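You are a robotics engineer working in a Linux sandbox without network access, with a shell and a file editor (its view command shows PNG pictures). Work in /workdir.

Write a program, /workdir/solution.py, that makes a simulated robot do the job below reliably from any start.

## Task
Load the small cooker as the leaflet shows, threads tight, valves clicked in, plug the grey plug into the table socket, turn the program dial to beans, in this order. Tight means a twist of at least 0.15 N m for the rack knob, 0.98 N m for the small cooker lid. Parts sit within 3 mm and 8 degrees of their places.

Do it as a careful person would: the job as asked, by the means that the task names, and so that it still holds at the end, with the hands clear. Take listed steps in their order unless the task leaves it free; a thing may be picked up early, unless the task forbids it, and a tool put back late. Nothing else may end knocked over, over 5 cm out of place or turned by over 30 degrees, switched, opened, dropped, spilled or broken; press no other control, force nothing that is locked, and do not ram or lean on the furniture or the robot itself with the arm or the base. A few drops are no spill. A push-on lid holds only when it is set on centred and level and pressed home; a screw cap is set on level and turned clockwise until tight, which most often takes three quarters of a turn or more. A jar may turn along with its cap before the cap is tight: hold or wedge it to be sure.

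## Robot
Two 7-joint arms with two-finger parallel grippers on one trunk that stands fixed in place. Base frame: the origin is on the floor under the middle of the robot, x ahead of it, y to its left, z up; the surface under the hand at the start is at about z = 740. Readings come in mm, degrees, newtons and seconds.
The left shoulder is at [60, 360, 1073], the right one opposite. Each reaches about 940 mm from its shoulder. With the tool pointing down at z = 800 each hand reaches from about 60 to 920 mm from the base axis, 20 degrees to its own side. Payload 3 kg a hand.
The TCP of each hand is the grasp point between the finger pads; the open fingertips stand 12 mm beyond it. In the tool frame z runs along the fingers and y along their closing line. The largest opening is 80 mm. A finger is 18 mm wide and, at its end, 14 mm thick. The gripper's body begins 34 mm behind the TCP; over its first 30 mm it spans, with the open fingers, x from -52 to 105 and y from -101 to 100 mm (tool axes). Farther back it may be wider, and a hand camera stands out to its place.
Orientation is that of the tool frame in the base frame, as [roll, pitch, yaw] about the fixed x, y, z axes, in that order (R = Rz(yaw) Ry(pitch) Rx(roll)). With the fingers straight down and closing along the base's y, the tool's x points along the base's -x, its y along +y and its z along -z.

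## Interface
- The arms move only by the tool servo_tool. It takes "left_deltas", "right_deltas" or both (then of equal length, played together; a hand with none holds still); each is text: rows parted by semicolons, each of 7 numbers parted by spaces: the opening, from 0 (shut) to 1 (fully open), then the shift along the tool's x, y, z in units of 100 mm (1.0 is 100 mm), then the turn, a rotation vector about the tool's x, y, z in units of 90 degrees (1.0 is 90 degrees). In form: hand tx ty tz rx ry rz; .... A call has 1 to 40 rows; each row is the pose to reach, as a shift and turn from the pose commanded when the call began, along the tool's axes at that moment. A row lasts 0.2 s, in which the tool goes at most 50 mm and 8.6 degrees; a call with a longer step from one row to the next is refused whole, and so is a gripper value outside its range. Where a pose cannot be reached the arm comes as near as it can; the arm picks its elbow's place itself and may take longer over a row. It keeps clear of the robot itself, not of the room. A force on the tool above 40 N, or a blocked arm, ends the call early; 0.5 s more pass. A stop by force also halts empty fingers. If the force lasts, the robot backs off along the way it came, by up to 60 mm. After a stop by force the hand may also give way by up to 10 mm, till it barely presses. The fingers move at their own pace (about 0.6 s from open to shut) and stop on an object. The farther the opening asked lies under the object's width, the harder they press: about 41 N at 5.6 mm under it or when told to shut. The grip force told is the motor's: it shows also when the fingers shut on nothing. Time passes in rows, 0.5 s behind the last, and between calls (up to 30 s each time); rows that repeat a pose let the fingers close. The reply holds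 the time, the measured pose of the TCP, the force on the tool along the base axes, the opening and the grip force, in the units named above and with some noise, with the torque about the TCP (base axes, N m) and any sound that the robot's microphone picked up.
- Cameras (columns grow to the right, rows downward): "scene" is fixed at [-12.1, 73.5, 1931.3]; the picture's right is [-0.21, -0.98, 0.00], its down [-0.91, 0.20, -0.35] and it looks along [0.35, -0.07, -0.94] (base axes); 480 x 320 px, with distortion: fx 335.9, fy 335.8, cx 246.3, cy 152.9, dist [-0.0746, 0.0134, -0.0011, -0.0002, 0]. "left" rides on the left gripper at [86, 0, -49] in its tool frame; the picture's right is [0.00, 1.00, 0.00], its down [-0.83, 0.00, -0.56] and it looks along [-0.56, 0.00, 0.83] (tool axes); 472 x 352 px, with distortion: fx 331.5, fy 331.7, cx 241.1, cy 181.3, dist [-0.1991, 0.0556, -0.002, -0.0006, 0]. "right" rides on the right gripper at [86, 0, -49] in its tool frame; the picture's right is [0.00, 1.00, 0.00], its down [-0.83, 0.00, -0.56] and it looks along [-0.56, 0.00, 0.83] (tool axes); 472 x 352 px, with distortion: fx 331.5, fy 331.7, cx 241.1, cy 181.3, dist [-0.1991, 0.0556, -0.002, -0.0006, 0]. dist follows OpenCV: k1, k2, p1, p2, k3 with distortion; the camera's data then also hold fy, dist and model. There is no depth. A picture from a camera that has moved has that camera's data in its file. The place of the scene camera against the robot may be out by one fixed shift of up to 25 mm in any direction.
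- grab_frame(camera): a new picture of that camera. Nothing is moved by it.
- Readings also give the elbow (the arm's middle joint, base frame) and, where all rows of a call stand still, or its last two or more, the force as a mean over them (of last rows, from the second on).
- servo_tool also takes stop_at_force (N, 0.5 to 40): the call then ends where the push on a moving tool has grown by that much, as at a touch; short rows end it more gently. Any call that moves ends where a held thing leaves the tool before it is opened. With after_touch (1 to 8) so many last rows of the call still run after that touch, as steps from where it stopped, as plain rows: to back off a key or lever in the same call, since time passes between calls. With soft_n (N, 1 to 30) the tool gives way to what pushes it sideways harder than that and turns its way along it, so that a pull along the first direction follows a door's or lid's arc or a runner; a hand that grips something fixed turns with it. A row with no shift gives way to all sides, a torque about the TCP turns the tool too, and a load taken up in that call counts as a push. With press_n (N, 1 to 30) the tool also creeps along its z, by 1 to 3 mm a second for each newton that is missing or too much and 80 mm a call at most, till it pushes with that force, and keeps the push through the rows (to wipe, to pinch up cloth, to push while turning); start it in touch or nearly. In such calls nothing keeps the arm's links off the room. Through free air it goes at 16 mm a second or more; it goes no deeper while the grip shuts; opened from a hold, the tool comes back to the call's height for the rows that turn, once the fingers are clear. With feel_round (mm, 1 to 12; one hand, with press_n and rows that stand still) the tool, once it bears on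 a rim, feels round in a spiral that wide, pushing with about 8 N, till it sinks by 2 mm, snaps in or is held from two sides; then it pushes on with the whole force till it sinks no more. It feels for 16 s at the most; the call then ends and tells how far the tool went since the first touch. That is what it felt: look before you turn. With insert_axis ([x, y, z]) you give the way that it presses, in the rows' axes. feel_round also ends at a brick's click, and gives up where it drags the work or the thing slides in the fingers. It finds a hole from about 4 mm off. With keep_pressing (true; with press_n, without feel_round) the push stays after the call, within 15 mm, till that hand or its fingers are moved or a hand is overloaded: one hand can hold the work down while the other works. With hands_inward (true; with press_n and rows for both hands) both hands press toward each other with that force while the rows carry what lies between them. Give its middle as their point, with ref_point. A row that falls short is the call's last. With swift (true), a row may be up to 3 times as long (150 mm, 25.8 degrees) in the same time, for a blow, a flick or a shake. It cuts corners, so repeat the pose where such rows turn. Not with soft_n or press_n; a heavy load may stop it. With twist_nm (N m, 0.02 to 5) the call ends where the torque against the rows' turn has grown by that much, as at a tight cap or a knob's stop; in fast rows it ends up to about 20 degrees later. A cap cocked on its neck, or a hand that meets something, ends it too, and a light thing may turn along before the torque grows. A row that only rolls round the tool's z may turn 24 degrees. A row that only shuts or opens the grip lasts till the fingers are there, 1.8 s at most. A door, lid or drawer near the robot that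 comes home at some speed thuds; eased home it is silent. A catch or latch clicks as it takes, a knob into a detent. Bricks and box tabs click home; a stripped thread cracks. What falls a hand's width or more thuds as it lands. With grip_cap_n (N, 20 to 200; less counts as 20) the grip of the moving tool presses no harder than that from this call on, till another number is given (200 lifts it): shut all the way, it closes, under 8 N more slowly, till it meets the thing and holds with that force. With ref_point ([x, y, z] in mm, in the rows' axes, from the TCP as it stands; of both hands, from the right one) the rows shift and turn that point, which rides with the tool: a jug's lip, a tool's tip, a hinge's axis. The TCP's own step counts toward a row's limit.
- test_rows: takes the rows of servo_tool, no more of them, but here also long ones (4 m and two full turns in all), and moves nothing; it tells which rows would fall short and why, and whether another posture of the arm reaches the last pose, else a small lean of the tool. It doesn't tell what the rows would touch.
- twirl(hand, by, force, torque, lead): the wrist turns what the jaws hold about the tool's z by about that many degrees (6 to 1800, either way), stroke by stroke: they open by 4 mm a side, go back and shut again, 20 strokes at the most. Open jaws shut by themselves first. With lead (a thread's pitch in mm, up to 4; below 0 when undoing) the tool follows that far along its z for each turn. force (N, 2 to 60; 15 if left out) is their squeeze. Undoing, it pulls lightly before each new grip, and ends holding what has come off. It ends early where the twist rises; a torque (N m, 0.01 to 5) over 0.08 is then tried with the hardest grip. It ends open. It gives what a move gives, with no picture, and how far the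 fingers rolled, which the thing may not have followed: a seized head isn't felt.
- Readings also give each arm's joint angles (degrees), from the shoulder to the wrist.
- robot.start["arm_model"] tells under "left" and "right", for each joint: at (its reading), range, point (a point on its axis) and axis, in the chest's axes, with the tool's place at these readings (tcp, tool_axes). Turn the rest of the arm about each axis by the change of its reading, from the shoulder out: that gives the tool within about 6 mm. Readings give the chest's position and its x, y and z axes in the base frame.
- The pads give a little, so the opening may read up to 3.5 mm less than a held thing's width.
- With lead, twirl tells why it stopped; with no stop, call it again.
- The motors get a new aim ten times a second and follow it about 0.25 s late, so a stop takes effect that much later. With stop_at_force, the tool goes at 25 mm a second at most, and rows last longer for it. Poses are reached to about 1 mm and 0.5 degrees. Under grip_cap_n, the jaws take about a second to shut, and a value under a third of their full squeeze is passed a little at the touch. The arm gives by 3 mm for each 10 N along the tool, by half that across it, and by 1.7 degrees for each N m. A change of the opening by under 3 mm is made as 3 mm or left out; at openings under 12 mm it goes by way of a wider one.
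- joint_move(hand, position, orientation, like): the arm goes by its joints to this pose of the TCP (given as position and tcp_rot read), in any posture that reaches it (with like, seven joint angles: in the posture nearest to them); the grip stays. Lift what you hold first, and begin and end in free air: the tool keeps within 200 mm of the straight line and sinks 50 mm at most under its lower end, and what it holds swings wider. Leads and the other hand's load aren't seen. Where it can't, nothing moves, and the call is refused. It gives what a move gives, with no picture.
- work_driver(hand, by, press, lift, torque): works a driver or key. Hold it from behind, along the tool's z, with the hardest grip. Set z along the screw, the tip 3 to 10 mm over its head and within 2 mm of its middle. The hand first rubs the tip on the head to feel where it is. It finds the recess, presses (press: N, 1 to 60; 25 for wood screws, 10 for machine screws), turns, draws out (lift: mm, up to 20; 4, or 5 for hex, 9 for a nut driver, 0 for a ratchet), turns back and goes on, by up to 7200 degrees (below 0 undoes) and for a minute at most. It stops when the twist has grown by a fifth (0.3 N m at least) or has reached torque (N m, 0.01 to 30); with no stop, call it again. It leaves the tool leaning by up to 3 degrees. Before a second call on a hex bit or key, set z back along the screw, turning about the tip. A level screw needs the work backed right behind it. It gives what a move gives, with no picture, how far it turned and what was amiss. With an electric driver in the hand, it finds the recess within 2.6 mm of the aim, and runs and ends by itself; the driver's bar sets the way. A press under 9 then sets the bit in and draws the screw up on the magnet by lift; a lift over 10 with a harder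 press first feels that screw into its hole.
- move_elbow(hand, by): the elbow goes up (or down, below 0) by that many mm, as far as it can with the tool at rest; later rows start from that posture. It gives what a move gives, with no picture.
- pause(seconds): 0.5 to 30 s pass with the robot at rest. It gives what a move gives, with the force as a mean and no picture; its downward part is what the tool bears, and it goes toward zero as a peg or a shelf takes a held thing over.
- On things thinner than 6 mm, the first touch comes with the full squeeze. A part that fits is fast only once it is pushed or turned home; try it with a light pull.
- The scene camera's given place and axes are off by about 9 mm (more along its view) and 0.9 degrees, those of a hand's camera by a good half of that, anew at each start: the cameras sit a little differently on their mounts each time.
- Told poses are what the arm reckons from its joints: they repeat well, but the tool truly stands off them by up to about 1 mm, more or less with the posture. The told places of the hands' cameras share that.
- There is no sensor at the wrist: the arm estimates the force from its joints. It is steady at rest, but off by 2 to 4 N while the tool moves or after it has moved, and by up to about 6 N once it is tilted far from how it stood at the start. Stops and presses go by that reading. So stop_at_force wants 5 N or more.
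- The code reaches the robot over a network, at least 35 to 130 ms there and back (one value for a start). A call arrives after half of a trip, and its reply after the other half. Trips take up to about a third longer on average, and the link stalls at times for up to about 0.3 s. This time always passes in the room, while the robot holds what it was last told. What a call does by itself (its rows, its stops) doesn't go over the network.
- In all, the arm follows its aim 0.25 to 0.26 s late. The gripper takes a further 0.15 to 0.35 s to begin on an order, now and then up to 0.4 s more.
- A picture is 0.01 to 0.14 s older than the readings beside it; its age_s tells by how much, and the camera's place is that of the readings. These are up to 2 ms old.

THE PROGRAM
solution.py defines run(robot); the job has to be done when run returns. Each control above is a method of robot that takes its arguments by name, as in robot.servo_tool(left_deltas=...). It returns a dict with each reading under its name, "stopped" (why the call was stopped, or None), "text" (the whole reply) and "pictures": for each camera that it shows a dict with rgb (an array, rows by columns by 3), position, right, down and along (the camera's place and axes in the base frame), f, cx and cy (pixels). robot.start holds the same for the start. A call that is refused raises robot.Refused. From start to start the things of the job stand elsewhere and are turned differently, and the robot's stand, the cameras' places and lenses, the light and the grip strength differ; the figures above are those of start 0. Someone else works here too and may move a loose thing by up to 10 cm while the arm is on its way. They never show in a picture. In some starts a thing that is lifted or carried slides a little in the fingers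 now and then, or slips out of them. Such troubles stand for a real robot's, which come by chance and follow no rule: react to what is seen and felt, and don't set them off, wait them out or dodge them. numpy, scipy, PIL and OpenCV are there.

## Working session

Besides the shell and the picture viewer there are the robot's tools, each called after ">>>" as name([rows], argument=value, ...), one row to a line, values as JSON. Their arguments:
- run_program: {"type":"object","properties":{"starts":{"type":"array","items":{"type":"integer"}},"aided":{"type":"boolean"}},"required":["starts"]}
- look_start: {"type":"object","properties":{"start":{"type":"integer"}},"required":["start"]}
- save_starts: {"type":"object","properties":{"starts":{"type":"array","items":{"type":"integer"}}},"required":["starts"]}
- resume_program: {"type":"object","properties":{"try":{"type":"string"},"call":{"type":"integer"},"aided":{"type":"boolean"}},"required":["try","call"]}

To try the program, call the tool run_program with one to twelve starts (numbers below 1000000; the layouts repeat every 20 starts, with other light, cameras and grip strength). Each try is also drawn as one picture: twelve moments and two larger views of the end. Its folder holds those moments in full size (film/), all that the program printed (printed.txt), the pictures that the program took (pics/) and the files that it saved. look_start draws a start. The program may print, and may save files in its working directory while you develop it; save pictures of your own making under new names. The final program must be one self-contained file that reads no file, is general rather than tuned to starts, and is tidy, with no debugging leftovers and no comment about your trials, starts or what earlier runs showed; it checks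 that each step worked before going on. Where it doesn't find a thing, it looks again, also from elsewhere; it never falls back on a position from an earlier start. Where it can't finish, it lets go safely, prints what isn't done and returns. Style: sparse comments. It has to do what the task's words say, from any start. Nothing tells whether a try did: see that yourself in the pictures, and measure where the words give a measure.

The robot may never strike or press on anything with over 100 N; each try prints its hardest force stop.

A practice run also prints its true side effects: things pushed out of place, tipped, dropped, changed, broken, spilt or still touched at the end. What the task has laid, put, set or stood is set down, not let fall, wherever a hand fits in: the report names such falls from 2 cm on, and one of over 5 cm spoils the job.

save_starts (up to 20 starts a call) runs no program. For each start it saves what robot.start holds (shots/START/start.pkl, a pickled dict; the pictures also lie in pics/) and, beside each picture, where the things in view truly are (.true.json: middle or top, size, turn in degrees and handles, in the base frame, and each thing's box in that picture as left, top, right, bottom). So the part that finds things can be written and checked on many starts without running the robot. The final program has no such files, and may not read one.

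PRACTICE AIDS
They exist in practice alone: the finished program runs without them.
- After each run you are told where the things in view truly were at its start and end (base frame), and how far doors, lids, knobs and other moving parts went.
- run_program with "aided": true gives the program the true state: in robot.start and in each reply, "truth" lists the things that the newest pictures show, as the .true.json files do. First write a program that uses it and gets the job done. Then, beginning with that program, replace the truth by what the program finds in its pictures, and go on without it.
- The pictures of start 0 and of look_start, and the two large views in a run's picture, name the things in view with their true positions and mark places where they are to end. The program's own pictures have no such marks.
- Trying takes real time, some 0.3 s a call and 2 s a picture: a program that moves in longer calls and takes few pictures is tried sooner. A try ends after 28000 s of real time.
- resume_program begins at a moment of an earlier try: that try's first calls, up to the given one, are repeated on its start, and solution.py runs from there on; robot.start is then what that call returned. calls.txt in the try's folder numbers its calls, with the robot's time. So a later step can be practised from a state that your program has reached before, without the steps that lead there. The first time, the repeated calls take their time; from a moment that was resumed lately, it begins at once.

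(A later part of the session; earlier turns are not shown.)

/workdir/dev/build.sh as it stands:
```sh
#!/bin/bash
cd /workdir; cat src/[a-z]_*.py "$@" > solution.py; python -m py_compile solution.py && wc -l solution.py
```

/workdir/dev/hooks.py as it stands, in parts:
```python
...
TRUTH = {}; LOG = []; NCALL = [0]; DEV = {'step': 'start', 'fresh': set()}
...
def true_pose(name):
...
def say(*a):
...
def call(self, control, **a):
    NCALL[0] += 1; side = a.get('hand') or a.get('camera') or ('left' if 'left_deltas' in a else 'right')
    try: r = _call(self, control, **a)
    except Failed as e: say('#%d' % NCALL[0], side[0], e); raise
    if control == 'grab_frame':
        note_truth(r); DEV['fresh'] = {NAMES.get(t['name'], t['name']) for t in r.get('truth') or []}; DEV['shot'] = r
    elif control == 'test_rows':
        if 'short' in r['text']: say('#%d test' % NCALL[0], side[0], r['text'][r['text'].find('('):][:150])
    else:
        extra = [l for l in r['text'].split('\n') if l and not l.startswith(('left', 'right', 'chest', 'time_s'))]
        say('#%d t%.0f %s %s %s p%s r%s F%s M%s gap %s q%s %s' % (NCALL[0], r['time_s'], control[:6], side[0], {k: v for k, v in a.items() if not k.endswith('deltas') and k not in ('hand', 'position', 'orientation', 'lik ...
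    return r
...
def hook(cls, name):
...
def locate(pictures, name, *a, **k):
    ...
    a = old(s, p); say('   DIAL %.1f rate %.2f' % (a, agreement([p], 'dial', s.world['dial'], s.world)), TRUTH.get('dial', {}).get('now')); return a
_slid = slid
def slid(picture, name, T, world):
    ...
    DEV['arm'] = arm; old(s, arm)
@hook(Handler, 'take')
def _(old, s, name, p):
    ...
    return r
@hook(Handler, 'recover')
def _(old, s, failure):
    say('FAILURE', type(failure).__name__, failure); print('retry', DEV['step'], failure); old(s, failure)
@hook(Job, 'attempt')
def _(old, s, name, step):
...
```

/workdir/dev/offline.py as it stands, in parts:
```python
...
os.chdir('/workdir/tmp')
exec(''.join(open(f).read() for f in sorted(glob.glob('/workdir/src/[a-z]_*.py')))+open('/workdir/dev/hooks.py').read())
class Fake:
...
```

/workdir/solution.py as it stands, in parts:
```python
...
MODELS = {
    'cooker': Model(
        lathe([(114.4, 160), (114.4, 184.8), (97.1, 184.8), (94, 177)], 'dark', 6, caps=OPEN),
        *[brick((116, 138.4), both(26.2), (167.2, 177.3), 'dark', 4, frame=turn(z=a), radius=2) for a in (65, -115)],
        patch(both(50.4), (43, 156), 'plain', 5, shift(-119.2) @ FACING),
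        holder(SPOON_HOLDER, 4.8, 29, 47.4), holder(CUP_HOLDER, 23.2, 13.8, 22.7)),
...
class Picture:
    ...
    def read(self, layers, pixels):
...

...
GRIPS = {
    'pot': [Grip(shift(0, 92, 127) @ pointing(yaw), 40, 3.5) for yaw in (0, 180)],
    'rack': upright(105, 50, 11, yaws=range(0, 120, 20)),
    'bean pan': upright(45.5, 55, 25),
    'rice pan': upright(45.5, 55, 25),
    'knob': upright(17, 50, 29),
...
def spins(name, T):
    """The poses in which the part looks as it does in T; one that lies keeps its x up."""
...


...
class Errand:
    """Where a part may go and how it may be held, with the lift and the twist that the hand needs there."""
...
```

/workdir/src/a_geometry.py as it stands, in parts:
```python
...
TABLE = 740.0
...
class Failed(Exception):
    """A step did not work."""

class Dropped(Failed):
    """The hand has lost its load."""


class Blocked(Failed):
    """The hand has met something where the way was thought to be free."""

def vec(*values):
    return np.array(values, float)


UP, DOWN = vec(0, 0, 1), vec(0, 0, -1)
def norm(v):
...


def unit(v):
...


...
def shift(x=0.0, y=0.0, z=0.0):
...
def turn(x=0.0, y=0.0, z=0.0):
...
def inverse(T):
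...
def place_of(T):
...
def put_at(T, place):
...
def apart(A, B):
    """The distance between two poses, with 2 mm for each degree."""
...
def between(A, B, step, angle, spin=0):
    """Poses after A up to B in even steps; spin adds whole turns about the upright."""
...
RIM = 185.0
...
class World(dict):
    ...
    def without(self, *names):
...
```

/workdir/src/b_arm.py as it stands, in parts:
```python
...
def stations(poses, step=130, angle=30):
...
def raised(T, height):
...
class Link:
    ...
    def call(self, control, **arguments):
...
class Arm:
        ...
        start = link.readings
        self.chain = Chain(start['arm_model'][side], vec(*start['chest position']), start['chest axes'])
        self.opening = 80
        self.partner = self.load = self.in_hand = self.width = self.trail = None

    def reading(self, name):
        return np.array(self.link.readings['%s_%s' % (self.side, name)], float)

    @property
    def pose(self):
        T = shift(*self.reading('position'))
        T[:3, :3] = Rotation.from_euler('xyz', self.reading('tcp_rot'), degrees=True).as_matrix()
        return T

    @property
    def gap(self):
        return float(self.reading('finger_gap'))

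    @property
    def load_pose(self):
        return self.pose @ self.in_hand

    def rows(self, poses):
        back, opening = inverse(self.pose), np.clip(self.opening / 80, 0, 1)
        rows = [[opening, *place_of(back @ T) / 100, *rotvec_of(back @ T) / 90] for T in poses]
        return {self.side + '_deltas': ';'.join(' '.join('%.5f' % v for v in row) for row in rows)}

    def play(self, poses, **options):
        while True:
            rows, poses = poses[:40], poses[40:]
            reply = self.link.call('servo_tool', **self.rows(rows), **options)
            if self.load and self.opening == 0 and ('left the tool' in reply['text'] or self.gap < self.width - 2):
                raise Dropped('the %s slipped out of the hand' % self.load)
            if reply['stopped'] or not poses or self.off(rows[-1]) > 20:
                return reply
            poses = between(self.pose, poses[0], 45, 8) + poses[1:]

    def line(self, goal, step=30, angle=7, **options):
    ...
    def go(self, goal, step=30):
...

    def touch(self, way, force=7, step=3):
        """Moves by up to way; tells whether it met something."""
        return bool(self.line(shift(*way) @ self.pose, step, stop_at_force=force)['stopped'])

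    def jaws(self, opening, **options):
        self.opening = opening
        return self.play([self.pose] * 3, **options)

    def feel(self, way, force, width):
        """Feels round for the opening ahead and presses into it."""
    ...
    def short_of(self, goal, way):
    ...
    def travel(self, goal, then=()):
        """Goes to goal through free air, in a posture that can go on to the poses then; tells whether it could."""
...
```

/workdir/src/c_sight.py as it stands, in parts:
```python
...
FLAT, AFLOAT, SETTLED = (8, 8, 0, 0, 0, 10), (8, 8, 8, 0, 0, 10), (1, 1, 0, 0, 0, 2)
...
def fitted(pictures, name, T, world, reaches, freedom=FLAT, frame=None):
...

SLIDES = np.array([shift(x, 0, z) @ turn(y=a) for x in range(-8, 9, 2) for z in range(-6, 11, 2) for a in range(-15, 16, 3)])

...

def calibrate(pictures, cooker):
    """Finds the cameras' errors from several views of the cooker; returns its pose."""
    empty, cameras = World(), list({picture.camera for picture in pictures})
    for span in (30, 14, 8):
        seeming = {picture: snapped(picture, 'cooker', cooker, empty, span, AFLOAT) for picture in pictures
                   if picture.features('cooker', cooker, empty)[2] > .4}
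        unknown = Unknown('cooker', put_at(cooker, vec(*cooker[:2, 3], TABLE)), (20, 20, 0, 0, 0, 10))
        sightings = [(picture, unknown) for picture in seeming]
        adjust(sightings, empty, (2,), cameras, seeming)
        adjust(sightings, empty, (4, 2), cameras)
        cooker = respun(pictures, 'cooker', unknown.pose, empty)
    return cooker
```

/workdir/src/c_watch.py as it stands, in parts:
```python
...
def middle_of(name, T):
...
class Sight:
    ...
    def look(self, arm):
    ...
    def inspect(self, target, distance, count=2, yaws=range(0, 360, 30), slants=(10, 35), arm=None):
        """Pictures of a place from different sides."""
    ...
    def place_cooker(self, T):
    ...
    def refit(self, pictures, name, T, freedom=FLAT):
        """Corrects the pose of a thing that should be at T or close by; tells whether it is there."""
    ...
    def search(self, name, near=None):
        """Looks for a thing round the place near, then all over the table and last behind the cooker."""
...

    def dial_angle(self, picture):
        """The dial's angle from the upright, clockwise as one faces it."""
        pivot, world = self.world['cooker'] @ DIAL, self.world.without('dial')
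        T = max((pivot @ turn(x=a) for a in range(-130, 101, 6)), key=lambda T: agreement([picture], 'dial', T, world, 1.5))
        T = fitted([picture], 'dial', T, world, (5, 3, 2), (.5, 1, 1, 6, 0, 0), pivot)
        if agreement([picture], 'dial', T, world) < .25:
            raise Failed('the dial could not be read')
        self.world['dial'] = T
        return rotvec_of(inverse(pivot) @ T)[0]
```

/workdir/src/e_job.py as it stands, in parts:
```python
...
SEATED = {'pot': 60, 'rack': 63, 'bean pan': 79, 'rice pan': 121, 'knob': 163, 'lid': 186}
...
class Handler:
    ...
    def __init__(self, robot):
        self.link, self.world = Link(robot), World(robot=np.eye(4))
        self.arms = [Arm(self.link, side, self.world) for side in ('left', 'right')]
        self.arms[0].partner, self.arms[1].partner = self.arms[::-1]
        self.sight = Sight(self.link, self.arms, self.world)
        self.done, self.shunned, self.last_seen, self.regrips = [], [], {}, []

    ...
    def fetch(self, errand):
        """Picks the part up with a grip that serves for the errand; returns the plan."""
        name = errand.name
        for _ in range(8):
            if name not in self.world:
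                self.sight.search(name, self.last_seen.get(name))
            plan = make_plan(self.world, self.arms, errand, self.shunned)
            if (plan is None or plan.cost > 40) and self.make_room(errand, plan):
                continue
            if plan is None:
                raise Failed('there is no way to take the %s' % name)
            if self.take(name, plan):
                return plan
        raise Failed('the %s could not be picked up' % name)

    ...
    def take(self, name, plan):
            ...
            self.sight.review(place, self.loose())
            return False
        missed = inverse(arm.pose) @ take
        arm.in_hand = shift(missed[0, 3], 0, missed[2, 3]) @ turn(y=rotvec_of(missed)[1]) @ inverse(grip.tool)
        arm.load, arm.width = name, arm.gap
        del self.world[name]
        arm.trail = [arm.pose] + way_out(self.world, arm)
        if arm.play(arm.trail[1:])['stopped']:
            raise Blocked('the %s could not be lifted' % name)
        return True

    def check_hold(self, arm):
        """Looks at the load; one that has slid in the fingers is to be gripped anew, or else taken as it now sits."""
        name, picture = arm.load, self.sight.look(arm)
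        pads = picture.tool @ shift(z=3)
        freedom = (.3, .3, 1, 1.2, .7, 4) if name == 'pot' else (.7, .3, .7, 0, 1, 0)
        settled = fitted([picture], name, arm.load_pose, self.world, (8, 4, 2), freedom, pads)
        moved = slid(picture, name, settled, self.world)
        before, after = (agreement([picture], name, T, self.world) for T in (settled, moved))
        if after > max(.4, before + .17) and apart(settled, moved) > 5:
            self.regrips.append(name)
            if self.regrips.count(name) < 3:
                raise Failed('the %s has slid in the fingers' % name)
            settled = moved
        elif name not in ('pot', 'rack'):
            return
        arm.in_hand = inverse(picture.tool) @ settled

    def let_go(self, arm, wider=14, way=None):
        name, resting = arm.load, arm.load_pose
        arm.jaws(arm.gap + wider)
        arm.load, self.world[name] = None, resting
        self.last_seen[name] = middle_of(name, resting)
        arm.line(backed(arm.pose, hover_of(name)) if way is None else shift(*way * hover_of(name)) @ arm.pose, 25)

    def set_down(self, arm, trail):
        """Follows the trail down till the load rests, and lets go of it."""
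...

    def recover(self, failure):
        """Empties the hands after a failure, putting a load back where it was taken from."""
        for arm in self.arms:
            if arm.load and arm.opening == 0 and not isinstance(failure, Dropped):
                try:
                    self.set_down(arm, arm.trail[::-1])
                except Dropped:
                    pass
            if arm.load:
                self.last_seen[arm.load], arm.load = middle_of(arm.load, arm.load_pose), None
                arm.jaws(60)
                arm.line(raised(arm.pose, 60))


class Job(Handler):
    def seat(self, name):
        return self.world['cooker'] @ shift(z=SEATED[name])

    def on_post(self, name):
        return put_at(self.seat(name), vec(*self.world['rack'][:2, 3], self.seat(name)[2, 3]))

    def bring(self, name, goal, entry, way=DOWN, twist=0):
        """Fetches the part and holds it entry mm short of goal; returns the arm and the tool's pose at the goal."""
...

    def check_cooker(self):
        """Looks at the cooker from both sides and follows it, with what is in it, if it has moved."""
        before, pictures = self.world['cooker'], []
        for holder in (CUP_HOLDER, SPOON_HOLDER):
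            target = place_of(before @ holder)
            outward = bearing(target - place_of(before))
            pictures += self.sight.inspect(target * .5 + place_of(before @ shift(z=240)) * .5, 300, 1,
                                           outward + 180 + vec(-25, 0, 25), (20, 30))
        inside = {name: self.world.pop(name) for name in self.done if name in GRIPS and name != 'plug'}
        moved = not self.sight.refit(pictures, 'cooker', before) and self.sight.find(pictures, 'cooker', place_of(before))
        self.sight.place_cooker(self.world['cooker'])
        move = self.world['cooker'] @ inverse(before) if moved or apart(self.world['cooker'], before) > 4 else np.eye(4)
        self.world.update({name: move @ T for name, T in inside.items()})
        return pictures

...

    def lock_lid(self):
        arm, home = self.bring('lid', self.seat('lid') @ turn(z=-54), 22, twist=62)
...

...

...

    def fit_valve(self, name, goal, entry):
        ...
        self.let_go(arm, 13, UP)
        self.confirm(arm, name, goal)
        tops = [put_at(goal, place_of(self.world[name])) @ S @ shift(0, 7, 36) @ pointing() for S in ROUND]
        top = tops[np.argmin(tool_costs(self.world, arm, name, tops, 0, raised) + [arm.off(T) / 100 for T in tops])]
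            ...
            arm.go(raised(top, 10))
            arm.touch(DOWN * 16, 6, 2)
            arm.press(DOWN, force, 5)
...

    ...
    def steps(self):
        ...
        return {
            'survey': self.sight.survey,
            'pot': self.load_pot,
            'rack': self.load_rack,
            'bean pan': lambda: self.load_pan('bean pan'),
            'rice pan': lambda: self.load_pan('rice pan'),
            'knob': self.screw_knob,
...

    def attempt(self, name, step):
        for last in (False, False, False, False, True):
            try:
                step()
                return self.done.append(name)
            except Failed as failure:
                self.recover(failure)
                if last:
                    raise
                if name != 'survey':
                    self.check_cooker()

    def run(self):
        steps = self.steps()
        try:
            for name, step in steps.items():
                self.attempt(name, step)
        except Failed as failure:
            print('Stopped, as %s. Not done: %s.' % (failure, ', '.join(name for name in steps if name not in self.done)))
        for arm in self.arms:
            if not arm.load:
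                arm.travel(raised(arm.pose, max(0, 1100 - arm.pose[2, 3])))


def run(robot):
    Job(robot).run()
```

```bash
cd /workdir && cp -r src tmp/src_014 && python - <<'EOF'
import re
def sub(p,a,b,n=1):
    s=open(p).read(); assert s.count(a)>=1,(p,a); open(p,'w').write(s.replace(a,b) if n==0 else s.replace(a,b,n))
def cut(p,a,b,new=''):
    s=open(p).read(); i=s.index(a); j=s.index(b,i); open(p,'w').write(s[:i]+new+s[j:])
cut('src/a_geometry.py','class Dropped(','def vec(')
cut('src/c_sight.py','SLIDES = ','def calibrate(')
A='src/b_arm.py'
sub(A,"raise Blocked(","raise Failed(",0)
sub(A,"""            if self.load and self.opening == 0 and ('left the tool' in reply['text'] or self.gap < self.width - 2):
                raise Dropped('the %s slipped out of the hand' % self.load)
""","""            if self.load and self.opening == 0 and ('left the tool' in reply['text'] or self.gap < self.width - 2):
                self.width = self.gap
                raise Failed('the %s slipped in the hand' % self.load)
""")
sub(A,"""    def rows(self, poses):""","""    @property
    def holding(self):
        return self.load is not None and self.opening == 0 and self.gap > 1.5

    def rows(self, poses):""")
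cut(A,'    def touch(self','    def jaws(','''    def touch(self, way, force=7):
        """Moves by way, the last of it slowly, till it meets something."""
        start, goal = self.pose, shift(*way) @ self.pose
        near = shift(*unit(way) * max(0, norm(way) - 15)) @ start
        self.play(between(start, near, 5, 5) + between(near, goal, 2, 5), stop_at_force=force)

''')
W='src/c_watch.py'
sub(W,"    def dial_angle(",'''    def gauge(self, arm, names):
        """Measures from straight above how things stand against the cooker's rim; tells whether all were seen."""
        cooker = self.world['cooker']
        pictures = self.inspect(place_of(cooker) + UP * RIM, 290, 1, slants=(0,), arm=arm)
        bias = place_of(fitted(pictures, 'cooker', cooker, self.world, (4, 2), SETTLED)) - place_of(cooker)
        seen = [name for name in names if self.refit(pictures, name, self.world[name], AFLOAT)]
        self.world.update({name: shift(*-bias) @ self.world[name] for name in seen})
        return len(seen) == len(names)

    def dial_angle(''')
J='src/e_job.py'
cut(J,'    def check_hold(','    def let_go(')
sub(J,"self.done, self.shunned, self.last_seen, self.regrips = [], [], {}, []","self.done, self.shunned, self.last_seen = [], [], {}")
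sub(J,"raise Blocked(","raise Failed(")
cut(J,'    def recover(','class Job(','''    def recover(self):
        """Empties the hands after a failure, putting a load back where it was taken from."""
        for arm in self.arms:
            if arm.load and arm.opening == 0:
                arm.jaws(0)
            if arm.holding:
                self.set_down(arm, arm.trail[::-1])
            elif arm.load:
                self.last_seen[arm.load], arm.load = middle_of(arm.load, arm.load_pose), None
                arm.jaws(60)
                arm.line(raised(arm.pose, 60))


''')
cut(J,'    def on_post(','    def check_cooker(','''    def over(self, name, below):
        return put_at(self.seat(name), vec(*self.world[below][:2, 3], self.seat(name)[2, 3]))

    def bring(self, name, goal, entry, way=DOWN, twist=0):
        """Fetches the part and holds it entry mm short of goal; returns the arm and the tool's pose at the goal."""
        plan = self.fetch(Errand(name, spins(name, goal), GRIPS[name], entry + 25, twist))
        arm = plan.arm
        home = plan.leave @ inverse(arm.in_hand @ plan.grip.tool)
        arm.bring(shift(*-way * (entry + 25)) @ home, [home, home @ turn(z=twist)])
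        arm.go(shift(*-way * entry) @ home)
        return arm, home

    def insert(self, arm, home, slack, width, force=8, way=DOWN):
        """Moves the load till it bears within slack of home, feeling round where it lands on an edge."""
        entry = arm.short_of(home, way)
        for _ in range(3):
            arm.touch(way * (arm.short_of(home, way) + 8), force)
            if arm.short_of(home, way) >= slack:
                arm.feel(way, 10, width)
            if -5.5 < arm.short_of(home, way) < slack:
                return
        arm.line(shift(*way * (arm.short_of(home, way) - entry)) @ arm.pose, 10)
        raise Failed('the %s does not go in' % arm.load)

    def confirm(self, arm, name, goal, tolerance=7):
        """Checks by eye that the part is at goal. One that cannot be made out counts as there if it is nowhere else."""
        self.world[name], target = goal, middle_of(name, goal)

        def there():
            return norm(middle_of(name, self.world[name]) - target) < tolerance

        pictures = []
        if name in SEATED and name != 'lid':
            seen = self.sight.gauge(arm, [name])
        else:
            pictures.append(self.sight.look(arm))
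            seen = self.sight.refit(pictures, name, goal, AFLOAT)
        if seen and there():
            return
        pictures += self.sight.inspect(target, 200 + MODELS[name].size, slants=(5, 25), arm=arm)
        if not self.sight.refit(pictures, name, goal, AFLOAT):
            try:
                self.sight.search(name, target)
            except Failed:
                self.world[name] = goal
        if not there():
            raise Failed('the %s is not in its place' % name)

''')
cut(J,"        inside = {name: self.world.pop","    def lock_lid(",'''        inside = [name for name in self.done if name in GRIPS and name != 'plug']
        if not self.sight.refit(pictures, 'cooker', before):
            rate, found = locate(pictures, 'cooker', self.world.without('dial', *inside), self.sight.outline, place_of(before))
            self.world['cooker'] = found if rate > .3 else before
        self.sight.place_cooker(self.world['cooker'])
        if apart(self.world['cooker'], before) > 4:
            self.world.update({name: self.world['cooker'] @ inverse(before) @ self.world[name] for name in inside})
        return pictures

    def load_pot(self):
        """The fingers do not fit between pot and cooker: it sinks the last bit alone and is then nudged to the middle."""
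        seat = self.seat('pot')
        arm, home = self.bring('pot', raised(seat, 12), 126)
        self.insert(arm, home, 8, 6, 10)
        arm.jaws(30)
        outward = unit((place_of(home) - place_of(seat)) * vec(1, 1, 0))
        nudged = put_at(home, place_of(seat) + outward * (100 - arm.gap / 2) + UP * 146)
        arm.play(stations([arm.pose, shift(*outward * 7) @ nudged, nudged], 3) + [nudged], stop_at_force=15)
        self.let_go(arm, 10, UP)
        self.confirm(arm, 'pot', seat)

    def middle(self):
        return (place_of(self.world['pot']) + place_of(self.world['cooker'])) / 2 * vec(1, 1, 0)

    def load_rack(self):
        goal = put_at(self.seat('rack'), self.middle() + UP * self.seat('rack')[2, 3]) @ turn(z=34)
        arm, home = self.bring('rack', goal, 150)
        self.insert(arm, home, 6, 3)
        self.let_go(arm, 30)
        self.confirm(arm, 'rack', goal, 6)

    def load_pan(self, name, below):
        """The hand reaches no deeper than the upper pan's place; the lower pan slides down the post from there."""
        arm, home = self.bring(name, raised(self.over('rice pan', below), 2), 84)
        self.insert(arm, home, 6, 5)
        self.let_go(arm, 25)
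        self.confirm(arm, name, self.over(name, below))

    def screw_knob(self):
        goal = self.over('knob', 'rice pan')
        arm, home = self.bring('knob', goal, 18)
        self.insert(arm, home, 8, 3, 6)
        for _ in range(5):
            reply = self.link.call('twirl', hand=arm.side, by=1200, force=20, torque=.25, lead=1)
            if 'twist' in (reply['stopped'] or ''):
                break
        if 'twist' not in (reply['stopped'] or '') or arm.short_of(home, DOWN) > 3.5:
            self.link.call('twirl', hand=arm.side, by=-1800, force=20, lead=-1)
            raise Failed('the knob does not screw down')
        grip = put_at(arm.pose, vec(*arm.pose[:2, 3], home[2, 3]))
        self.let_go(arm)
        self.confirm(arm, 'knob', goal)
        self.centre_rack(arm, grip)

    def centre_rack(self, arm, grip):
        """Lifts the rack a little by its knob and sets it in the middle, if loading has shifted it."""
        for _ in range(3):
            way = self.middle() - place_of(self.world['knob']) * vec(1, 1, 0)
            arm.opening = 45
            if norm(way) < 1 or not arm.travel(raised(grip, 40), [grip]):
                return
            arm.go(raised(grip, 15))
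            arm.line(grip, 4, stop_at_force=9)
            arm.jaws(0)
            moved = shift(*way) @ grip
            arm.play(stations([grip, raised(grip, 6), raised(moved, 6), moved], 1.5) + [moved])
            grip = moved
            arm.jaws(45)
            arm.line(raised(grip, 50), 15)
            self.world.update({name: shift(*way) @ self.world[name] for name in ('rack', 'bean pan', 'rice pan', 'knob')})
            if not self.sight.gauge(arm, ['pot', 'knob']):
                return

''')
sub(J,"arm.touch(DOWN * 16, 6, 2)","arm.touch(DOWN * 16, 6)")
sub(J,"        self.confirm(arm, name, goal)\n        tops","        self.confirm(arm, name, goal, 10)\n        tops")
sub(J,"self.load_pan('bean pan')","self.load_pan('bean pan', 'rack')"); sub(J,"self.load_pan('rice pan')","self.load_pan('rice pan', 'bean pan')")
sub(J,"            'survey': self.sight.survey,\n","")
cut(J,'    def attempt(','def run(robot)','''    def attempt(self, name, step):
        for tries in range(1, 6):
            try:
                if tries > 1 and self.sight.outline is not None:
                    self.recover()
                    self.check_cooker()
                return step()
            except Failed:
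                if tries == 5:
                    raise

    def withdraw(self, arm):
        """Sets down whatever the hand still holds and takes the hand away."""
        if arm.holding:
            arm.touch(DOWN * (arm.pose[2, 3] - TABLE))
            self.let_go(arm)
        arm.travel(raised(arm.pose, max(0, 1100 - arm.pose[2, 3])))

    def run(self):
        steps = self.steps()
        try:
            self.attempt('survey', self.sight.survey)
            for name, step in steps.items():
                self.attempt(name, step)
                self.done.append(name)
        except Failed as failure:
            print('Stopped, as %s. Not done: %s.' % (failure, ', '.join(name for name in steps if name not in self.done)))
        for tidy_up in [self.recover] + [lambda arm=arm: self.withdraw(arm) for arm in self.arms]:
            try:
                tidy_up()
            except Failed as failure:
                print('While clearing the hands:', failure)


''')
H='dev/hooks.py'
cut(H,'_slid = slid',"@hook(Handler, 'take')")
cut(H,"@hook(Handler, 'recover')","@hook(Job, 'attempt')",'''_init = Failed.__init__
def _finit(s, *a):
    _init(s, *a)
    if 'log' in DEV: say('FAILURE', *a); print('retry', DEV['step'], *a)
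Failed.__init__ = _finit
@hook(Sight, 'gauge')
def _(old, s, arm, names):
    r = old(s, arm, names); c = place_of(s.world['cooker']); t = place_of(true_pose('cooker')) if TRUTH else c
    say('   GAUGE', r, *['%s %s true %s' % (n, (place_of(s.world[n]) - c)[:2], (place_of(true_pose(n)) - t)[:2] if n in TRUTH else '') for n in names]); return r
''')
sub(H,"    except Failed as e: say('#%d' % NCALL[0], side[0], e); raise","    except Failed as e: say('#%d' % NCALL[0], side[0], e); raise")
EOF
grep -n "Dropped\|Blocked\|touch(" src/*.py; dev/build.sh dev/hooks.py; python -m pyflakes solution.py 2>/dev/null | head
```

```text
src/b_arm.py:191:    def touch(self, way, force=7):
src/e_job.py:158:            arm.touch(way * (arm.short_of(home, way) + 8), force)
src/e_job.py:308:            arm.touch(DOWN * 16, 6)
src/e_job.py:402:            arm.touch(DOWN * (arm.pose[2, 3] - TABLE))
1890 solution.py
```

```bash
cd /workdir && python - <<'EOF'
def sub(p,a,b,n=1):
    s=open(p).read(); assert s.count(a)>=1,(p,a); open(p,'w').write(s.replace(a,b) if n==0 else s.replace(a,b,n))
J='src/e_job.py'
sub(J,"""            if arm.load and arm.opening == 0:
                arm.jaws(0)
""","""            if arm.load and arm.opening == 0:
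                arm.width = 0
                arm.jaws(0)
""")
EOF
dev/build.sh dev/hooks.py
```

```text
1891 solution.py
```

>>> run_program(starts=[40,41,43,44,46,47,48,49,50,51], aided=true)

```text
start 40: the program ran to its end; ended at 672 s after 313 calls; force stops 2, the hardest at 44 N; side effects: none; picture: runs/015_start40/film.png
truly, at the start (base frame, mm): small inner pot middle [577.0, 296.0, 810.0], turned -80.0 degrees; pan rack middle [324.0, 284.0, 796.0], turned -93.0 degrees; bean pan middle [579.0, 516.0, 761.0], turned -3.0 degrees; rice pan middle [304.0, 503.0, 761.0], turned -37.0 degrees; drip cup middle [307.0, 119.0, 761.0], turned -65.0 degrees; rice spoon middle [429.0, -496.0, 747.0], turned -98.0 degrees; rack knob middle [299.0, 43.0, 751.0], turned -166.0 degrees; small cooker lid middle [345.0, -289.0, 786.0], turned -54.0 degrees; steam valve middle [243.0, 111.0, 752.0], turned 151.0 degrees; grey plug middle [585.0, -394.0, 752.0], turned -90.0 degrees; table socket middle [691.0, -394.0, 787.0], turned -90.0 degrees; program dial middle [363.0, 26.0, 827.0], turned to 0.0 degrees (shut 0.0, open 210.0); leaflet middle [778.0, 26.0, 1033.0], turned -90.0 degrees; small cooker cord middle [576.0, -224.0, 748.0]; small cooker middle [488.0, 24.0, 832.0], turned -90.0 degrees
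truly, at the end (base frame, mm): drip cup middle [307.0, 119.0, 761.0], turned -65.0 degrees; rice spoon middle [429.0, -496.0, 747.0], turned -98.0 degrees; small cooker lid middle [488.0, 26.0, 972.0], turned -57.0 degrees; steam valve middle [243.0, 111.0, 752.0], turned 151.0 degrees; float valve middle [430.0, 234.0, 747.0], turned -134.0 degrees; grey plug middle [585.0, -394.0, 752.0], turned -90.0 degrees; table socket middle [691.0, -394.0, 787.0], turned -90.0 degrees; program dial middle [361.0, 27.0, 827.0], turned to 0.0 degrees (shut 0.0, open 210.0); small cooker middle [486.0, 24.0, 832.0], turned -91.0 degrees; small cooker cord middle [576.0, -225.0, 748.0]; leaflet middle [778.0, 26.0, 1033.0], turned -90.0 degrees
truly, parts that move: program dial turns from 0 (shut) to 210 (open) degrees: 0 at the start, 0 to 0 on the way, 0 at the end
retry lid the lid does not lock
retry lid the left hand was stopped on its way (stopped in row 3 (left hand): the force on the tool passed its limit at 44 N (the readings are from after the stop); the commanded pose is now the measured one)
retry lid the left hand was stopped on its way (stopped in row 3 (left hand): the force on the tool passed its limit at 42 N (the readings are from after the stop); the commanded pose is now the measured one)
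retry lid the lid slipped in the hand
retry lid the lid was not found
Stopped, as the lid was not found. Not done: lid, steam valve, float valve, drip cup, spoon, plug, dial.

start 41: the program ran to its end; ended at 787 s after 379 calls; force stops 0; side effects: none; picture: runs/015_start41/film.png
truly, at the start (base frame, mm): small inner pot middle [621.0, 239.0, 810.0], turned -94.0 degrees; pan rack middle [376.0, 206.0, 796.0], turned -96.0 degrees; bean pan middle [643.0, 493.0, 761.0], turned 139.0 degrees; rice pan middle [372.0, 478.0, 761.0], turned 114.0 degrees; drip cup middle [351.0, 31.0, 761.0], turned -80.0 degrees; rice spoon middle [470.0, -537.0, 747.0], turned -58.0 degrees; rack knob middle [278.0, 325.0, 751.0], turned 29.0 degrees; small cooker lid middle [401.0, -304.0, 786.0], turned -1.0 degrees; steam valve middle [383.0, -38.0, 752.0], turned -153.0 degrees; grey plug middle [635.0, -444.0, 752.0], turned -90.0 degrees; table socket middle [742.0, -444.0, 787.0], turned -90.0 degrees; program dial middle [413.0, -24.0, 827.0], turned to 0.0 degrees (shut 0.0, open 210.0); small cooker middle [538.0, -26.0, 832.0], turned -90.0 degrees; leaflet middle [828.0, -24.0, 1033.0], turned -90.0 degrees; small cooker cord middle [626.0, -274.0, 748.0]
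truly, at the end (base frame, mm): drip cup middle [602.0, -142.0, 876.0], turned 28.0 degrees; rice spoon middle [477.0, 93.0, 910.0], turned 28.0 degrees; small cooker lid middle [540.0, -24.0, 972.0], turned -90.0 degrees; steam valve middle [596.0, -60.0, 986.0], turned 175.0 degrees; grey plug middle [720.0, -444.0, 787.0], turned -90.0 degrees; table socket middle [742.0, -444.0, 787.0], turned -90.0 degrees; program dial middle [413.0, -23.0, 827.0], turned to 210.0 degrees (shut 0.0, open 210.0); small cooker middle [538.0, -26.0, 832.0], turned -90.0 degrees
truly, parts that move: program dial turns from 0 (shut) to 210 (open) degrees: 0 at the start, 0 to 210 on the way, 210 at the end

start 43: the program ran to its end; ended at 834 s after 376 calls; force stops 0; side effects: none; picture: runs/015_start43/film.png
truly, at the start (base frame, mm): small inner pot middle [569.0, 177.0, 810.0], turned -92.0 degrees; pan rack middle [345.0, 138.0, 796.0], turned 83.0 degrees; bean pan middle [644.0, 431.0, 761.0], turned 59.0 degrees; rice pan middle [339.0, 321.0, 761.0], turned 88.0 degrees; drip cup middle [332.0, -34.0, 761.0], turned 170.0 degrees; rice spoon middle [325.0, -646.0, 747.0], turned -96.0 degrees; rack knob middle [213.0, -151.0, 751.0], turned 106.0 degrees; small cooker lid middle [345.0, -439.0, 786.0], turned -54.0 degrees; steam valve middle [338.0, -179.0, 752.0], turned -167.0 degrees; float valve middle [267.0, -98.0, 747.0], turned -123.0 degrees; grey plug middle [585.0, -544.0, 752.0], turned -90.0 degrees; table socket middle [691.0, -544.0, 787.0], turned -90.0 degrees; program dial middle [363.0, -124.0, 827.0], turned to 0.0 degrees (shut 0.0, open 210.0); leaflet middle [778.0, -124.0, 1033.0], turned -90.0 degrees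; small cooker cord middle [576.0, -374.0, 748.0]; small cooker middle [488.0, -126.0, 832.0], turned -90.0 degrees
truly, at the end (base frame, mm): drip cup middle [552.0, -240.0, 876.0], turned 28.0 degrees; rice spoon middle [429.0, -6.0, 910.0], turned 28.0 degrees; small cooker lid middle [490.0, -124.0, 972.0], turned -90.0 degrees; steam valve middle [546.0, -160.0, 986.0], turned -171.0 degrees; grey plug middle [670.0, -544.0, 787.0], turned -90.0 degrees; table socket middle [691.0, -544.0, 787.0], turned -90.0 degrees; program dial middle [363.0, -124.0, 827.0], turned to 210.0 degrees (shut 0.0, open 210.0); small cooker middle [488.0, -126.0, 832.0], turned -90.0 degrees
truly, parts that move: program dial turns from 0 (shut) to 210 (open) degrees: 0 at the start, 0 to 210 on the way, 210 at the end

start 44: the program ran to its end; ended at 882 s after 413 calls; force stops 0; side effects: none; picture: runs/015_start44/film.png
truly, at the start (base frame, mm): small inner pot middle [611.0, 245.0, 810.0], turned -87.0 degrees; pan rack middle [331.0, 263.0, 796.0], turned 49.0 degrees; bean pan middle [562.0, 472.0, 761.0], turned -15.0 degrees; rice pan middle [353.0, 493.0, 761.0], turned 98.0 degrees; drip cup middle [329.0, -145.0, 761.0], turned 175.0 degrees; rice spoon middle [487.0, -541.0, 747.0], turned -65.0 degrees; rack knob middle [469.0, 239.0, 751.0], turned -168.0 degrees; steam valve middle [377.0, -13.0, 752.0], turned -16.0 degrees; grey plug middle [635.0, -444.0, 752.0], turned -90.0 degrees; table socket middle [742.0, -444.0, 787.0], turned -90.0 degrees; program dial middle [413.0, -24.0, 827.0], turned to 0.0 degrees (shut 0.0, open 210.0); leaflet middle [828.0, -24.0, 1033.0], turned -90.0 degrees; small cooker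 cord middle [627.0, -274.0, 748.0]; small cooker middle [538.0, -26.0, 832.0], turned -90.0 degrees
truly, at the end (base frame, mm): drip cup middle [603.0, -140.0, 876.0], turned -152.0 degrees; rice spoon middle [477.0, 95.0, 910.0], turned 28.0 degrees; small cooker lid middle [540.0, -24.0, 972.0], turned -90.0 degrees; steam valve middle [596.0, -59.0, 986.0], turned -178.0 degrees; grey plug middle [720.0, -444.0, 787.0], turned -90.0 degrees; table socket middle [742.0, -444.0, 787.0], turned -90.0 degrees; program dial middle [413.0, -24.0, 827.0], turned to 210.0 degrees (shut 0.0, open 210.0); small cooker middle [538.0, -26.0, 832.0], turned -90.0 degrees; pin block middle [320.0, -59.0, 748.0], turned -90.0 degrees
truly, parts that move: program dial turns from 0 (shut) to 210 (open) degrees: 0 at the start, 0 to 210 on the way, 210 at the end
retry spoon the spoon does not go in

start 46: the program ran to its end; ended at 726 s after 351 calls; force stops 0; side effects: none; picture: runs/015_start46/film.png
truly, at the start (base frame, mm): small inner pot middle [603.0, 246.0, 810.0], turned -90.0 degrees; pan rack middle [377.0, 213.0, 796.0], turned -4.0 degrees; bean pan middle [582.0, 457.0, 761.0], turned 175.0 degrees; rice pan middle [372.0, 460.0, 761.0], turned -108.0 degrees; drip cup middle [379.0, -167.0, 761.0], turned 123.0 degrees; rice spoon middle [476.0, -558.0, 747.0], turned -103.0 degrees; rack knob middle [360.0, 23.0, 751.0], turned 33.0 degrees; small cooker lid middle [391.0, -345.0, 786.0], turned 91.0 degrees; steam valve middle [299.0, 101.0, 752.0], turned 109.0 degrees; grey plug middle [635.0, -444.0, 752.0], turned -90.0 degrees; table socket middle [742.0, -444.0, 787.0], turned -90.0 degrees; program dial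 middle [413.0, -24.0, 827.0], turned to 0.0 degrees (shut 0.0, open 210.0); small cooker middle [538.0, -26.0, 832.0], turned -90.0 degrees; leaflet middle [828.0, -24.0, 1033.0], turned -90.0 degrees; small cooker cord middle [627.0, -274.0, 748.0]
truly, at the end (base frame, mm): drip cup middle [491.0, -299.0, 761.0], turned 90.0 degrees; rice spoon middle [476.0, -558.0, 747.0], turned -103.0 degrees; small cooker lid middle [540.0, -24.0, 972.0], turned -90.0 degrees; steam valve middle [596.0, -60.0, 986.0], turned 114.0 degrees; float valve middle [389.0, -49.0, 747.0], turned 168.0 degrees; grey plug middle [635.0, -444.0, 752.0], turned -90.0 degrees; table socket middle [742.0, -444.0, 787.0], turned -90.0 degrees; program dial middle [413.0, -24.0, 827.0], turned to 0.0 degrees (shut 0.0, open 210.0); small cooker middle [538.0, -26.0, 832.0], turned -90.0 degrees; leaflet middle [828.0, -24.0, 1033.0], turned -90.0 degrees; pin block middle [320.0, -59.0, 748.0], turned -90.0 degrees
truly, parts that move: program dial turns from 0 (shut) to 210 (open) degrees: 0 at the start, 0 to 0 on the way, 0 at the end
retry rack the rack slipped in the hand
retry float valve there is no way to take the float valve
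retry float valve there is no way to take the float valve
retry float valve there is no way to take the float valve
retry float valve there is no way to take the float valve
retry float valve there is no way to take the float valve
Stopped, as there is no way to take the float valve. Not done: float valve, drip cup, spoon, plug, dial.

start 47: the program ran to its end; ended at 1537 s after 940 calls; force stops 0; side effects: none; picture: runs/015_start47/film.png
truly, at the start (base frame, mm): small inner pot middle [698.0, 251.0, 810.0], turned -94.0 degrees; pan rack middle [493.0, 270.0, 796.0], turned -81.0 degrees; bean pan middle [625.0, 499.0, 761.0], turned -16.0 degrees; rice pan middle [427.0, 470.0, 761.0], turned -90.0 degrees; drip cup middle [428.0, -15.0, 761.0], turned 1.0 degrees; rice spoon middle [448.0, -548.0, 747.0], turned -79.0 degrees; rack knob middle [363.0, 114.0, 751.0], turned -123.0 degrees; small cooker lid middle [445.0, -339.0, 786.0], turned -54.0 degrees; steam valve middle [317.0, 35.0, 752.0], turned 22.0 degrees; grey plug middle [685.0, -444.0, 752.0], turned -90.0 degrees; table socket middle [792.0, -444.0, 787.0], turned -90.0 degrees; program dial middle [463.0, -24.0, 827.0], turned to 0.0 degrees (shut 0.0, open 210.0); small cooker cord middle [676.0, -274.0, 748.0]; leaflet middle [878.0, -24.0, 1033.0], turned -90.0 degrees; small cooker middle [588.0, -26.0, 832.0], turned -90.0 degrees
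truly, at the end (base frame, mm): drip cup middle [428.0, -15.0, 761.0], turned 1.0 degrees; rice spoon middle [448.0, -548.0, 747.0], turned -79.0 degrees; small cooker lid middle [585.0, -4.0, 972.0], turned -101.0 degrees; steam valve middle [672.0, -68.0, 970.0], turned 44.0 degrees; grey plug middle [684.0, -446.0, 752.0], turned -77.0 degrees; table socket middle [792.0, -444.0, 787.0], turned -90.0 degrees; program dial middle [463.0, 32.0, 827.0], turned to 0.0 degrees (shut 0.0, open 210.0); small cooker middle [583.0, -5.0, 832.0], turned -106.0 degrees; leaflet middle [878.0, -24.0, 1033.0], turned -90.0 degrees; pin block middle [370.0, -59.0, 748.0], turned -90.0 degrees
truly, parts that move: program dial turns from 0 (shut) to 210 (open) degrees: 0 at the start, 0 to 0 on the way, 0 at the end
retry lid the lid does not lock
retry steam valve the steam valve does not go in
retry steam valve the steam valve was not found
retry steam valve the steam valve is not in its place
retry steam valve the steam valve was not found
retry steam valve there is no way to take the steam valve
retry steam valve there is no way to take the steam valve
Stopped, as there is no way to take the steam valve. Not done: steam valve, float valve, drip cup, spoon, plug, dial.

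start 48: the program ran to its end; ended at 1038 s after 509 calls; force stops 0; side effects: none; picture: runs/015_start48/film.png
truly, at the start (base frame, mm): small inner pot middle [562.0, 262.0, 810.0], turned -103.0 degrees; pan rack middle [319.0, 231.0, 796.0], turned 44.0 degrees; bean pan middle [668.0, 526.0, 761.0], turned -170.0 degrees; rice pan middle [282.0, 495.0, 761.0], turned 46.0 degrees; drip cup middle [311.0, -144.0, 761.0], turned -166.0 degrees; rice spoon middle [369.0, -559.0, 747.0], turned -105.0 degrees; rack knob middle [328.0, -71.0, 751.0], turned -46.0 degrees; small cooker lid middle [345.0, -339.0, 786.0], turned -54.0 degrees; steam valve middle [244.0, 22.0, 752.0], turned -157.0 degrees; grey plug middle [585.0, -444.0, 752.0], turned -90.0 degrees; table socket middle [692.0, -444.0, 787.0], turned -90.0 degrees; program dial middle [363.0, -24.0, 827.0], turned to 0.0 degrees (shut 0.0, open 210.0); leaflet middle [778.0, -24.0, 1033.0], turned -90.0 degrees; small cooker cord middle [577.0, -274.0, 748.0]; small cooker middle [488.0, -26.0, 832.0], turned -90.0 degrees
truly, at the end (base frame, mm): drip cup middle [553.0, -142.0, 876.0], turned -152.0 degrees; rice spoon middle [429.0, 91.0, 910.0], turned 28.0 degrees; small cooker lid middle [490.0, -24.0, 972.0], turned -90.0 degrees; steam valve middle [546.0, -59.0, 986.0], turned -160.0 degrees; grey plug middle [670.0, -444.0, 787.0], turned -90.0 degrees; table socket middle [692.0, -444.0, 787.0], turned -90.0 degrees; program dial middle [363.0, -24.0, 827.0], turned to 210.0 degrees (shut 0.0, open 210.0); small cooker middle [488.0, -26.0, 832.0], turned -90.0 degrees
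truly, parts that move: program dial turns from 0 (shut) to 210 (open) degrees: 0 at the start, 0 to 210 on the way, 210 at the end
retry drip cup the right hand found no way there
retry drip cup the right hand found no way there
retry drip cup the right hand found no way there

start 49: the program ran to its end; ended at 773 s after 369 calls; force stops 3, the hardest at 46 N; side effects: none; picture: runs/015_start49/film.png
truly, at the start (base frame, mm): small inner pot middle [576.0, 211.0, 810.0], turned 0.0 degrees; pan rack middle [299.0, 191.0, 796.0], turned 1.0 degrees; bean pan middle [717.0, 423.0, 761.0], turned 86.0 degrees; rice pan middle [328.0, 419.0, 761.0], turned 46.0 degrees; drip cup middle [266.0, 79.0, 761.0], turned -57.0 degrees; rice spoon middle [336.0, -598.0, 747.0], turned -91.0 degrees; rack knob middle [324.0, 71.0, 751.0], turned -78.0 degrees; small cooker lid middle [345.0, -389.0, 786.0], turned -54.0 degrees; steam valve middle [334.0, -87.0, 752.0], turned 53.0 degrees; grey plug middle [585.0, -494.0, 752.0], turned -90.0 degrees; table socket middle [692.0, -494.0, 787.0], turned -90.0 degrees; program dial middle [363.0, -74.0, 827.0], turned to 0.0 degrees (shut 0.0, open 210.0); leaflet middle [778.0, -74.0, 1033.0], turned -90.0 degrees; small cooker middle [488.0, -76.0, 832.0], turned -90.0 degrees; small cooker cord middle [577.0, -324.0, 748.0]
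truly, at the end (base frame, mm): drip cup middle [266.0, 79.0, 761.0], turned -57.0 degrees; rice spoon middle [336.0, -598.0, 747.0], turned -91.0 degrees; small cooker lid middle [485.0, -75.0, 972.0], turned -57.0 degrees; steam valve middle [334.0, -87.0, 752.0], turned 53.0 degrees; grey plug middle [585.0, -494.0, 752.0], turned -90.0 degrees; table socket middle [692.0, -494.0, 787.0], turned -90.0 degrees; program dial middle [357.0, -78.0, 827.0], turned to 0.0 degrees (shut 0.0, open 210.0); small cooker middle [483.0, -77.0, 832.0], turned -89.0 degrees; small cooker cord middle [575.0, -323.0, 748.0]; leaflet middle [778.0, -74.0, 1033.0], turned -90.0 degrees; crank nut middle [350.0, 760.0, 751.0], turned 90.0 degrees; sieve disc middle [480.0, 770.0, 749.0], turned -90.0 degrees
truly, parts that move: program dial turns from 0 (shut) to 210 (open) degrees: 0 at the start, 0 to 0 on the way, 0 at the end
retry rice pan the rice pan slipped in the hand
retry lid the lid does not lock
retry lid the left hand was stopped on its way (stopped in row 2 (left hand): the force on the tool passed its limit at 40 N (the readings are from after the stop); the commanded pose is now the measured one)
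retry lid the left hand was stopped on its way (stopped in row 2 (left hand): the force on the tool passed its limit at 40 N (the readings are from after the stop); the commanded pose is now the measured one)
retry lid the left hand was stopped on its way (stopped in row 2 (left hand): the force on the tool passed its limit at 46 N (the readings are from after the stop); the commanded pose is now the measured one)
retry lid the lid was not found
Stopped, as the lid was not found. Not done: lid, steam valve, float valve, drip cup, spoon, plug, dial.

start 50: the program ran to its end; ended at 832 s after 394 calls; force stops 0; side effects: none; picture: runs/015_start50/film.png
truly, at the start (base frame, mm): small inner pot middle [701.0, 231.0, 810.0], turned -89.0 degrees; pan rack middle [395.0, 171.0, 796.0], turned -106.0 degrees; bean pan middle [656.0, 464.0, 761.0], turned -124.0 degrees; rice pan middle [420.0, 387.0, 761.0], turned -4.0 degrees; drip cup middle [421.0, -60.0, 761.0], turned 172.0 degrees; rice spoon middle [478.0, -604.0, 747.0], turned -86.0 degrees; rack knob middle [407.0, -204.0, 751.0], turned 127.0 degrees; small cooker lid middle [447.0, -385.0, 786.0], turned 6.0 degrees; steam valve middle [418.0, 3.0, 752.0], turned 47.0 degrees; float valve middle [510.0, 139.0, 747.0], turned -178.0 degrees; grey plug middle [685.0, -494.0, 752.0], turned -90.0 degrees; table socket middle [792.0, -494.0, 787.0], turned -90.0 degrees; program dial middle [463.0, -74.0, 827.0], turned to 0.0 degrees (shut 0.0, open 210.0); small cooker middle [588.0, -76.0, 832.0], turned -90.0 degrees; small cooker cord middle [676.0, -324.0, 748.0]; leaflet middle [878.0, -74.0, 1033.0], turned -90.0 degrees
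truly, at the end (base frame, mm): rice spoon middle [527.0, 44.0, 910.0], turned 28.0 degrees; small cooker lid middle [590.0, -74.0, 972.0], turned -90.0 degrees; steam valve middle [646.0, -110.0, 986.0], turned -94.0 degrees; grey plug middle [770.0, -494.0, 787.0], turned -90.0 degrees; table socket middle [792.0, -494.0, 787.0], turned -90.0 degrees; program dial middle [463.0, -74.0, 827.0], turned to 210.0 degrees (shut 0.0, open 210.0); small cooker middle [588.0, -76.0, 832.0], turned -90.0 degrees
truly, parts that move: program dial turns from 0 (shut) to 210 (open) degrees: 0 at the start, 0 to 210 on the way, 210 at the end

start 51: the program ran to its end; ended at 970 s after 442 calls; force stops 1, the hardest at 40 N; side effects: none; picture: runs/015_start51/film.png
truly, at the start (base frame, mm): small inner pot middle [645.0, 245.0, 810.0], turned -92.0 degrees; pan rack middle [347.0, 242.0, 796.0], turned 41.0 degrees; bean pan middle [581.0, 492.0, 761.0], turned -15.0 degrees; rice pan middle [374.0, 457.0, 761.0], turned 86.0 degrees; drip cup middle [364.0, -109.0, 761.0], turned -176.0 degrees; rice spoon middle [467.0, -543.0, 747.0], turned -104.0 degrees; rack knob middle [371.0, -11.0, 751.0], turned -101.0 degrees; small cooker lid middle [395.0, -339.0, 786.0], turned -54.0 degrees; steam valve middle [248.0, -28.0, 752.0], turned 6.0 degrees; grey plug middle [635.0, -444.0, 752.0], turned -90.0 degrees; table socket middle [742.0, -444.0, 787.0], turned -90.0 degrees; program dial middle [413.0, -24.0, 827.0], turned to 0.0 degrees (shut 0.0, open 210.0); small cooker middle [538.0, -26.0, 832.0], turned -90.0 degrees; leaflet middle [828.0, -24.0, 1033.0], turned -90.0 degrees; small cooker cord middle [626.0, -274.0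, 748.0]; pin block middle [320.0, -59.0, 748.0], turned -90.0 degrees
truly, at the end (base frame, mm): drip cup middle [602.0, -141.0, 876.0], turned -152.0 degrees; rice spoon middle [478.0, 92.0, 910.0], turned 28.0 degrees; small cooker lid middle [540.0, -24.0, 972.0], turned -90.0 degrees; steam valve middle [596.0, -60.0, 986.0], turned 6.0 degrees; grey plug middle [720.0, -444.0, 787.0], turned -90.0 degrees; table socket middle [742.0, -444.0, 787.0], turned -90.0 degrees; program dial middle [413.0, -24.0, 827.0], turned to 210.0 degrees (shut 0.0, open 210.0); small cooker middle [538.0, -26.0, 832.0], turned -90.0 degrees
truly, parts that move: program dial turns from 0 (shut) to 210 (open) degrees: 0 at the start, 0 to 210 on the way, 210 at the end
retry spoon the spoon does not go in
```

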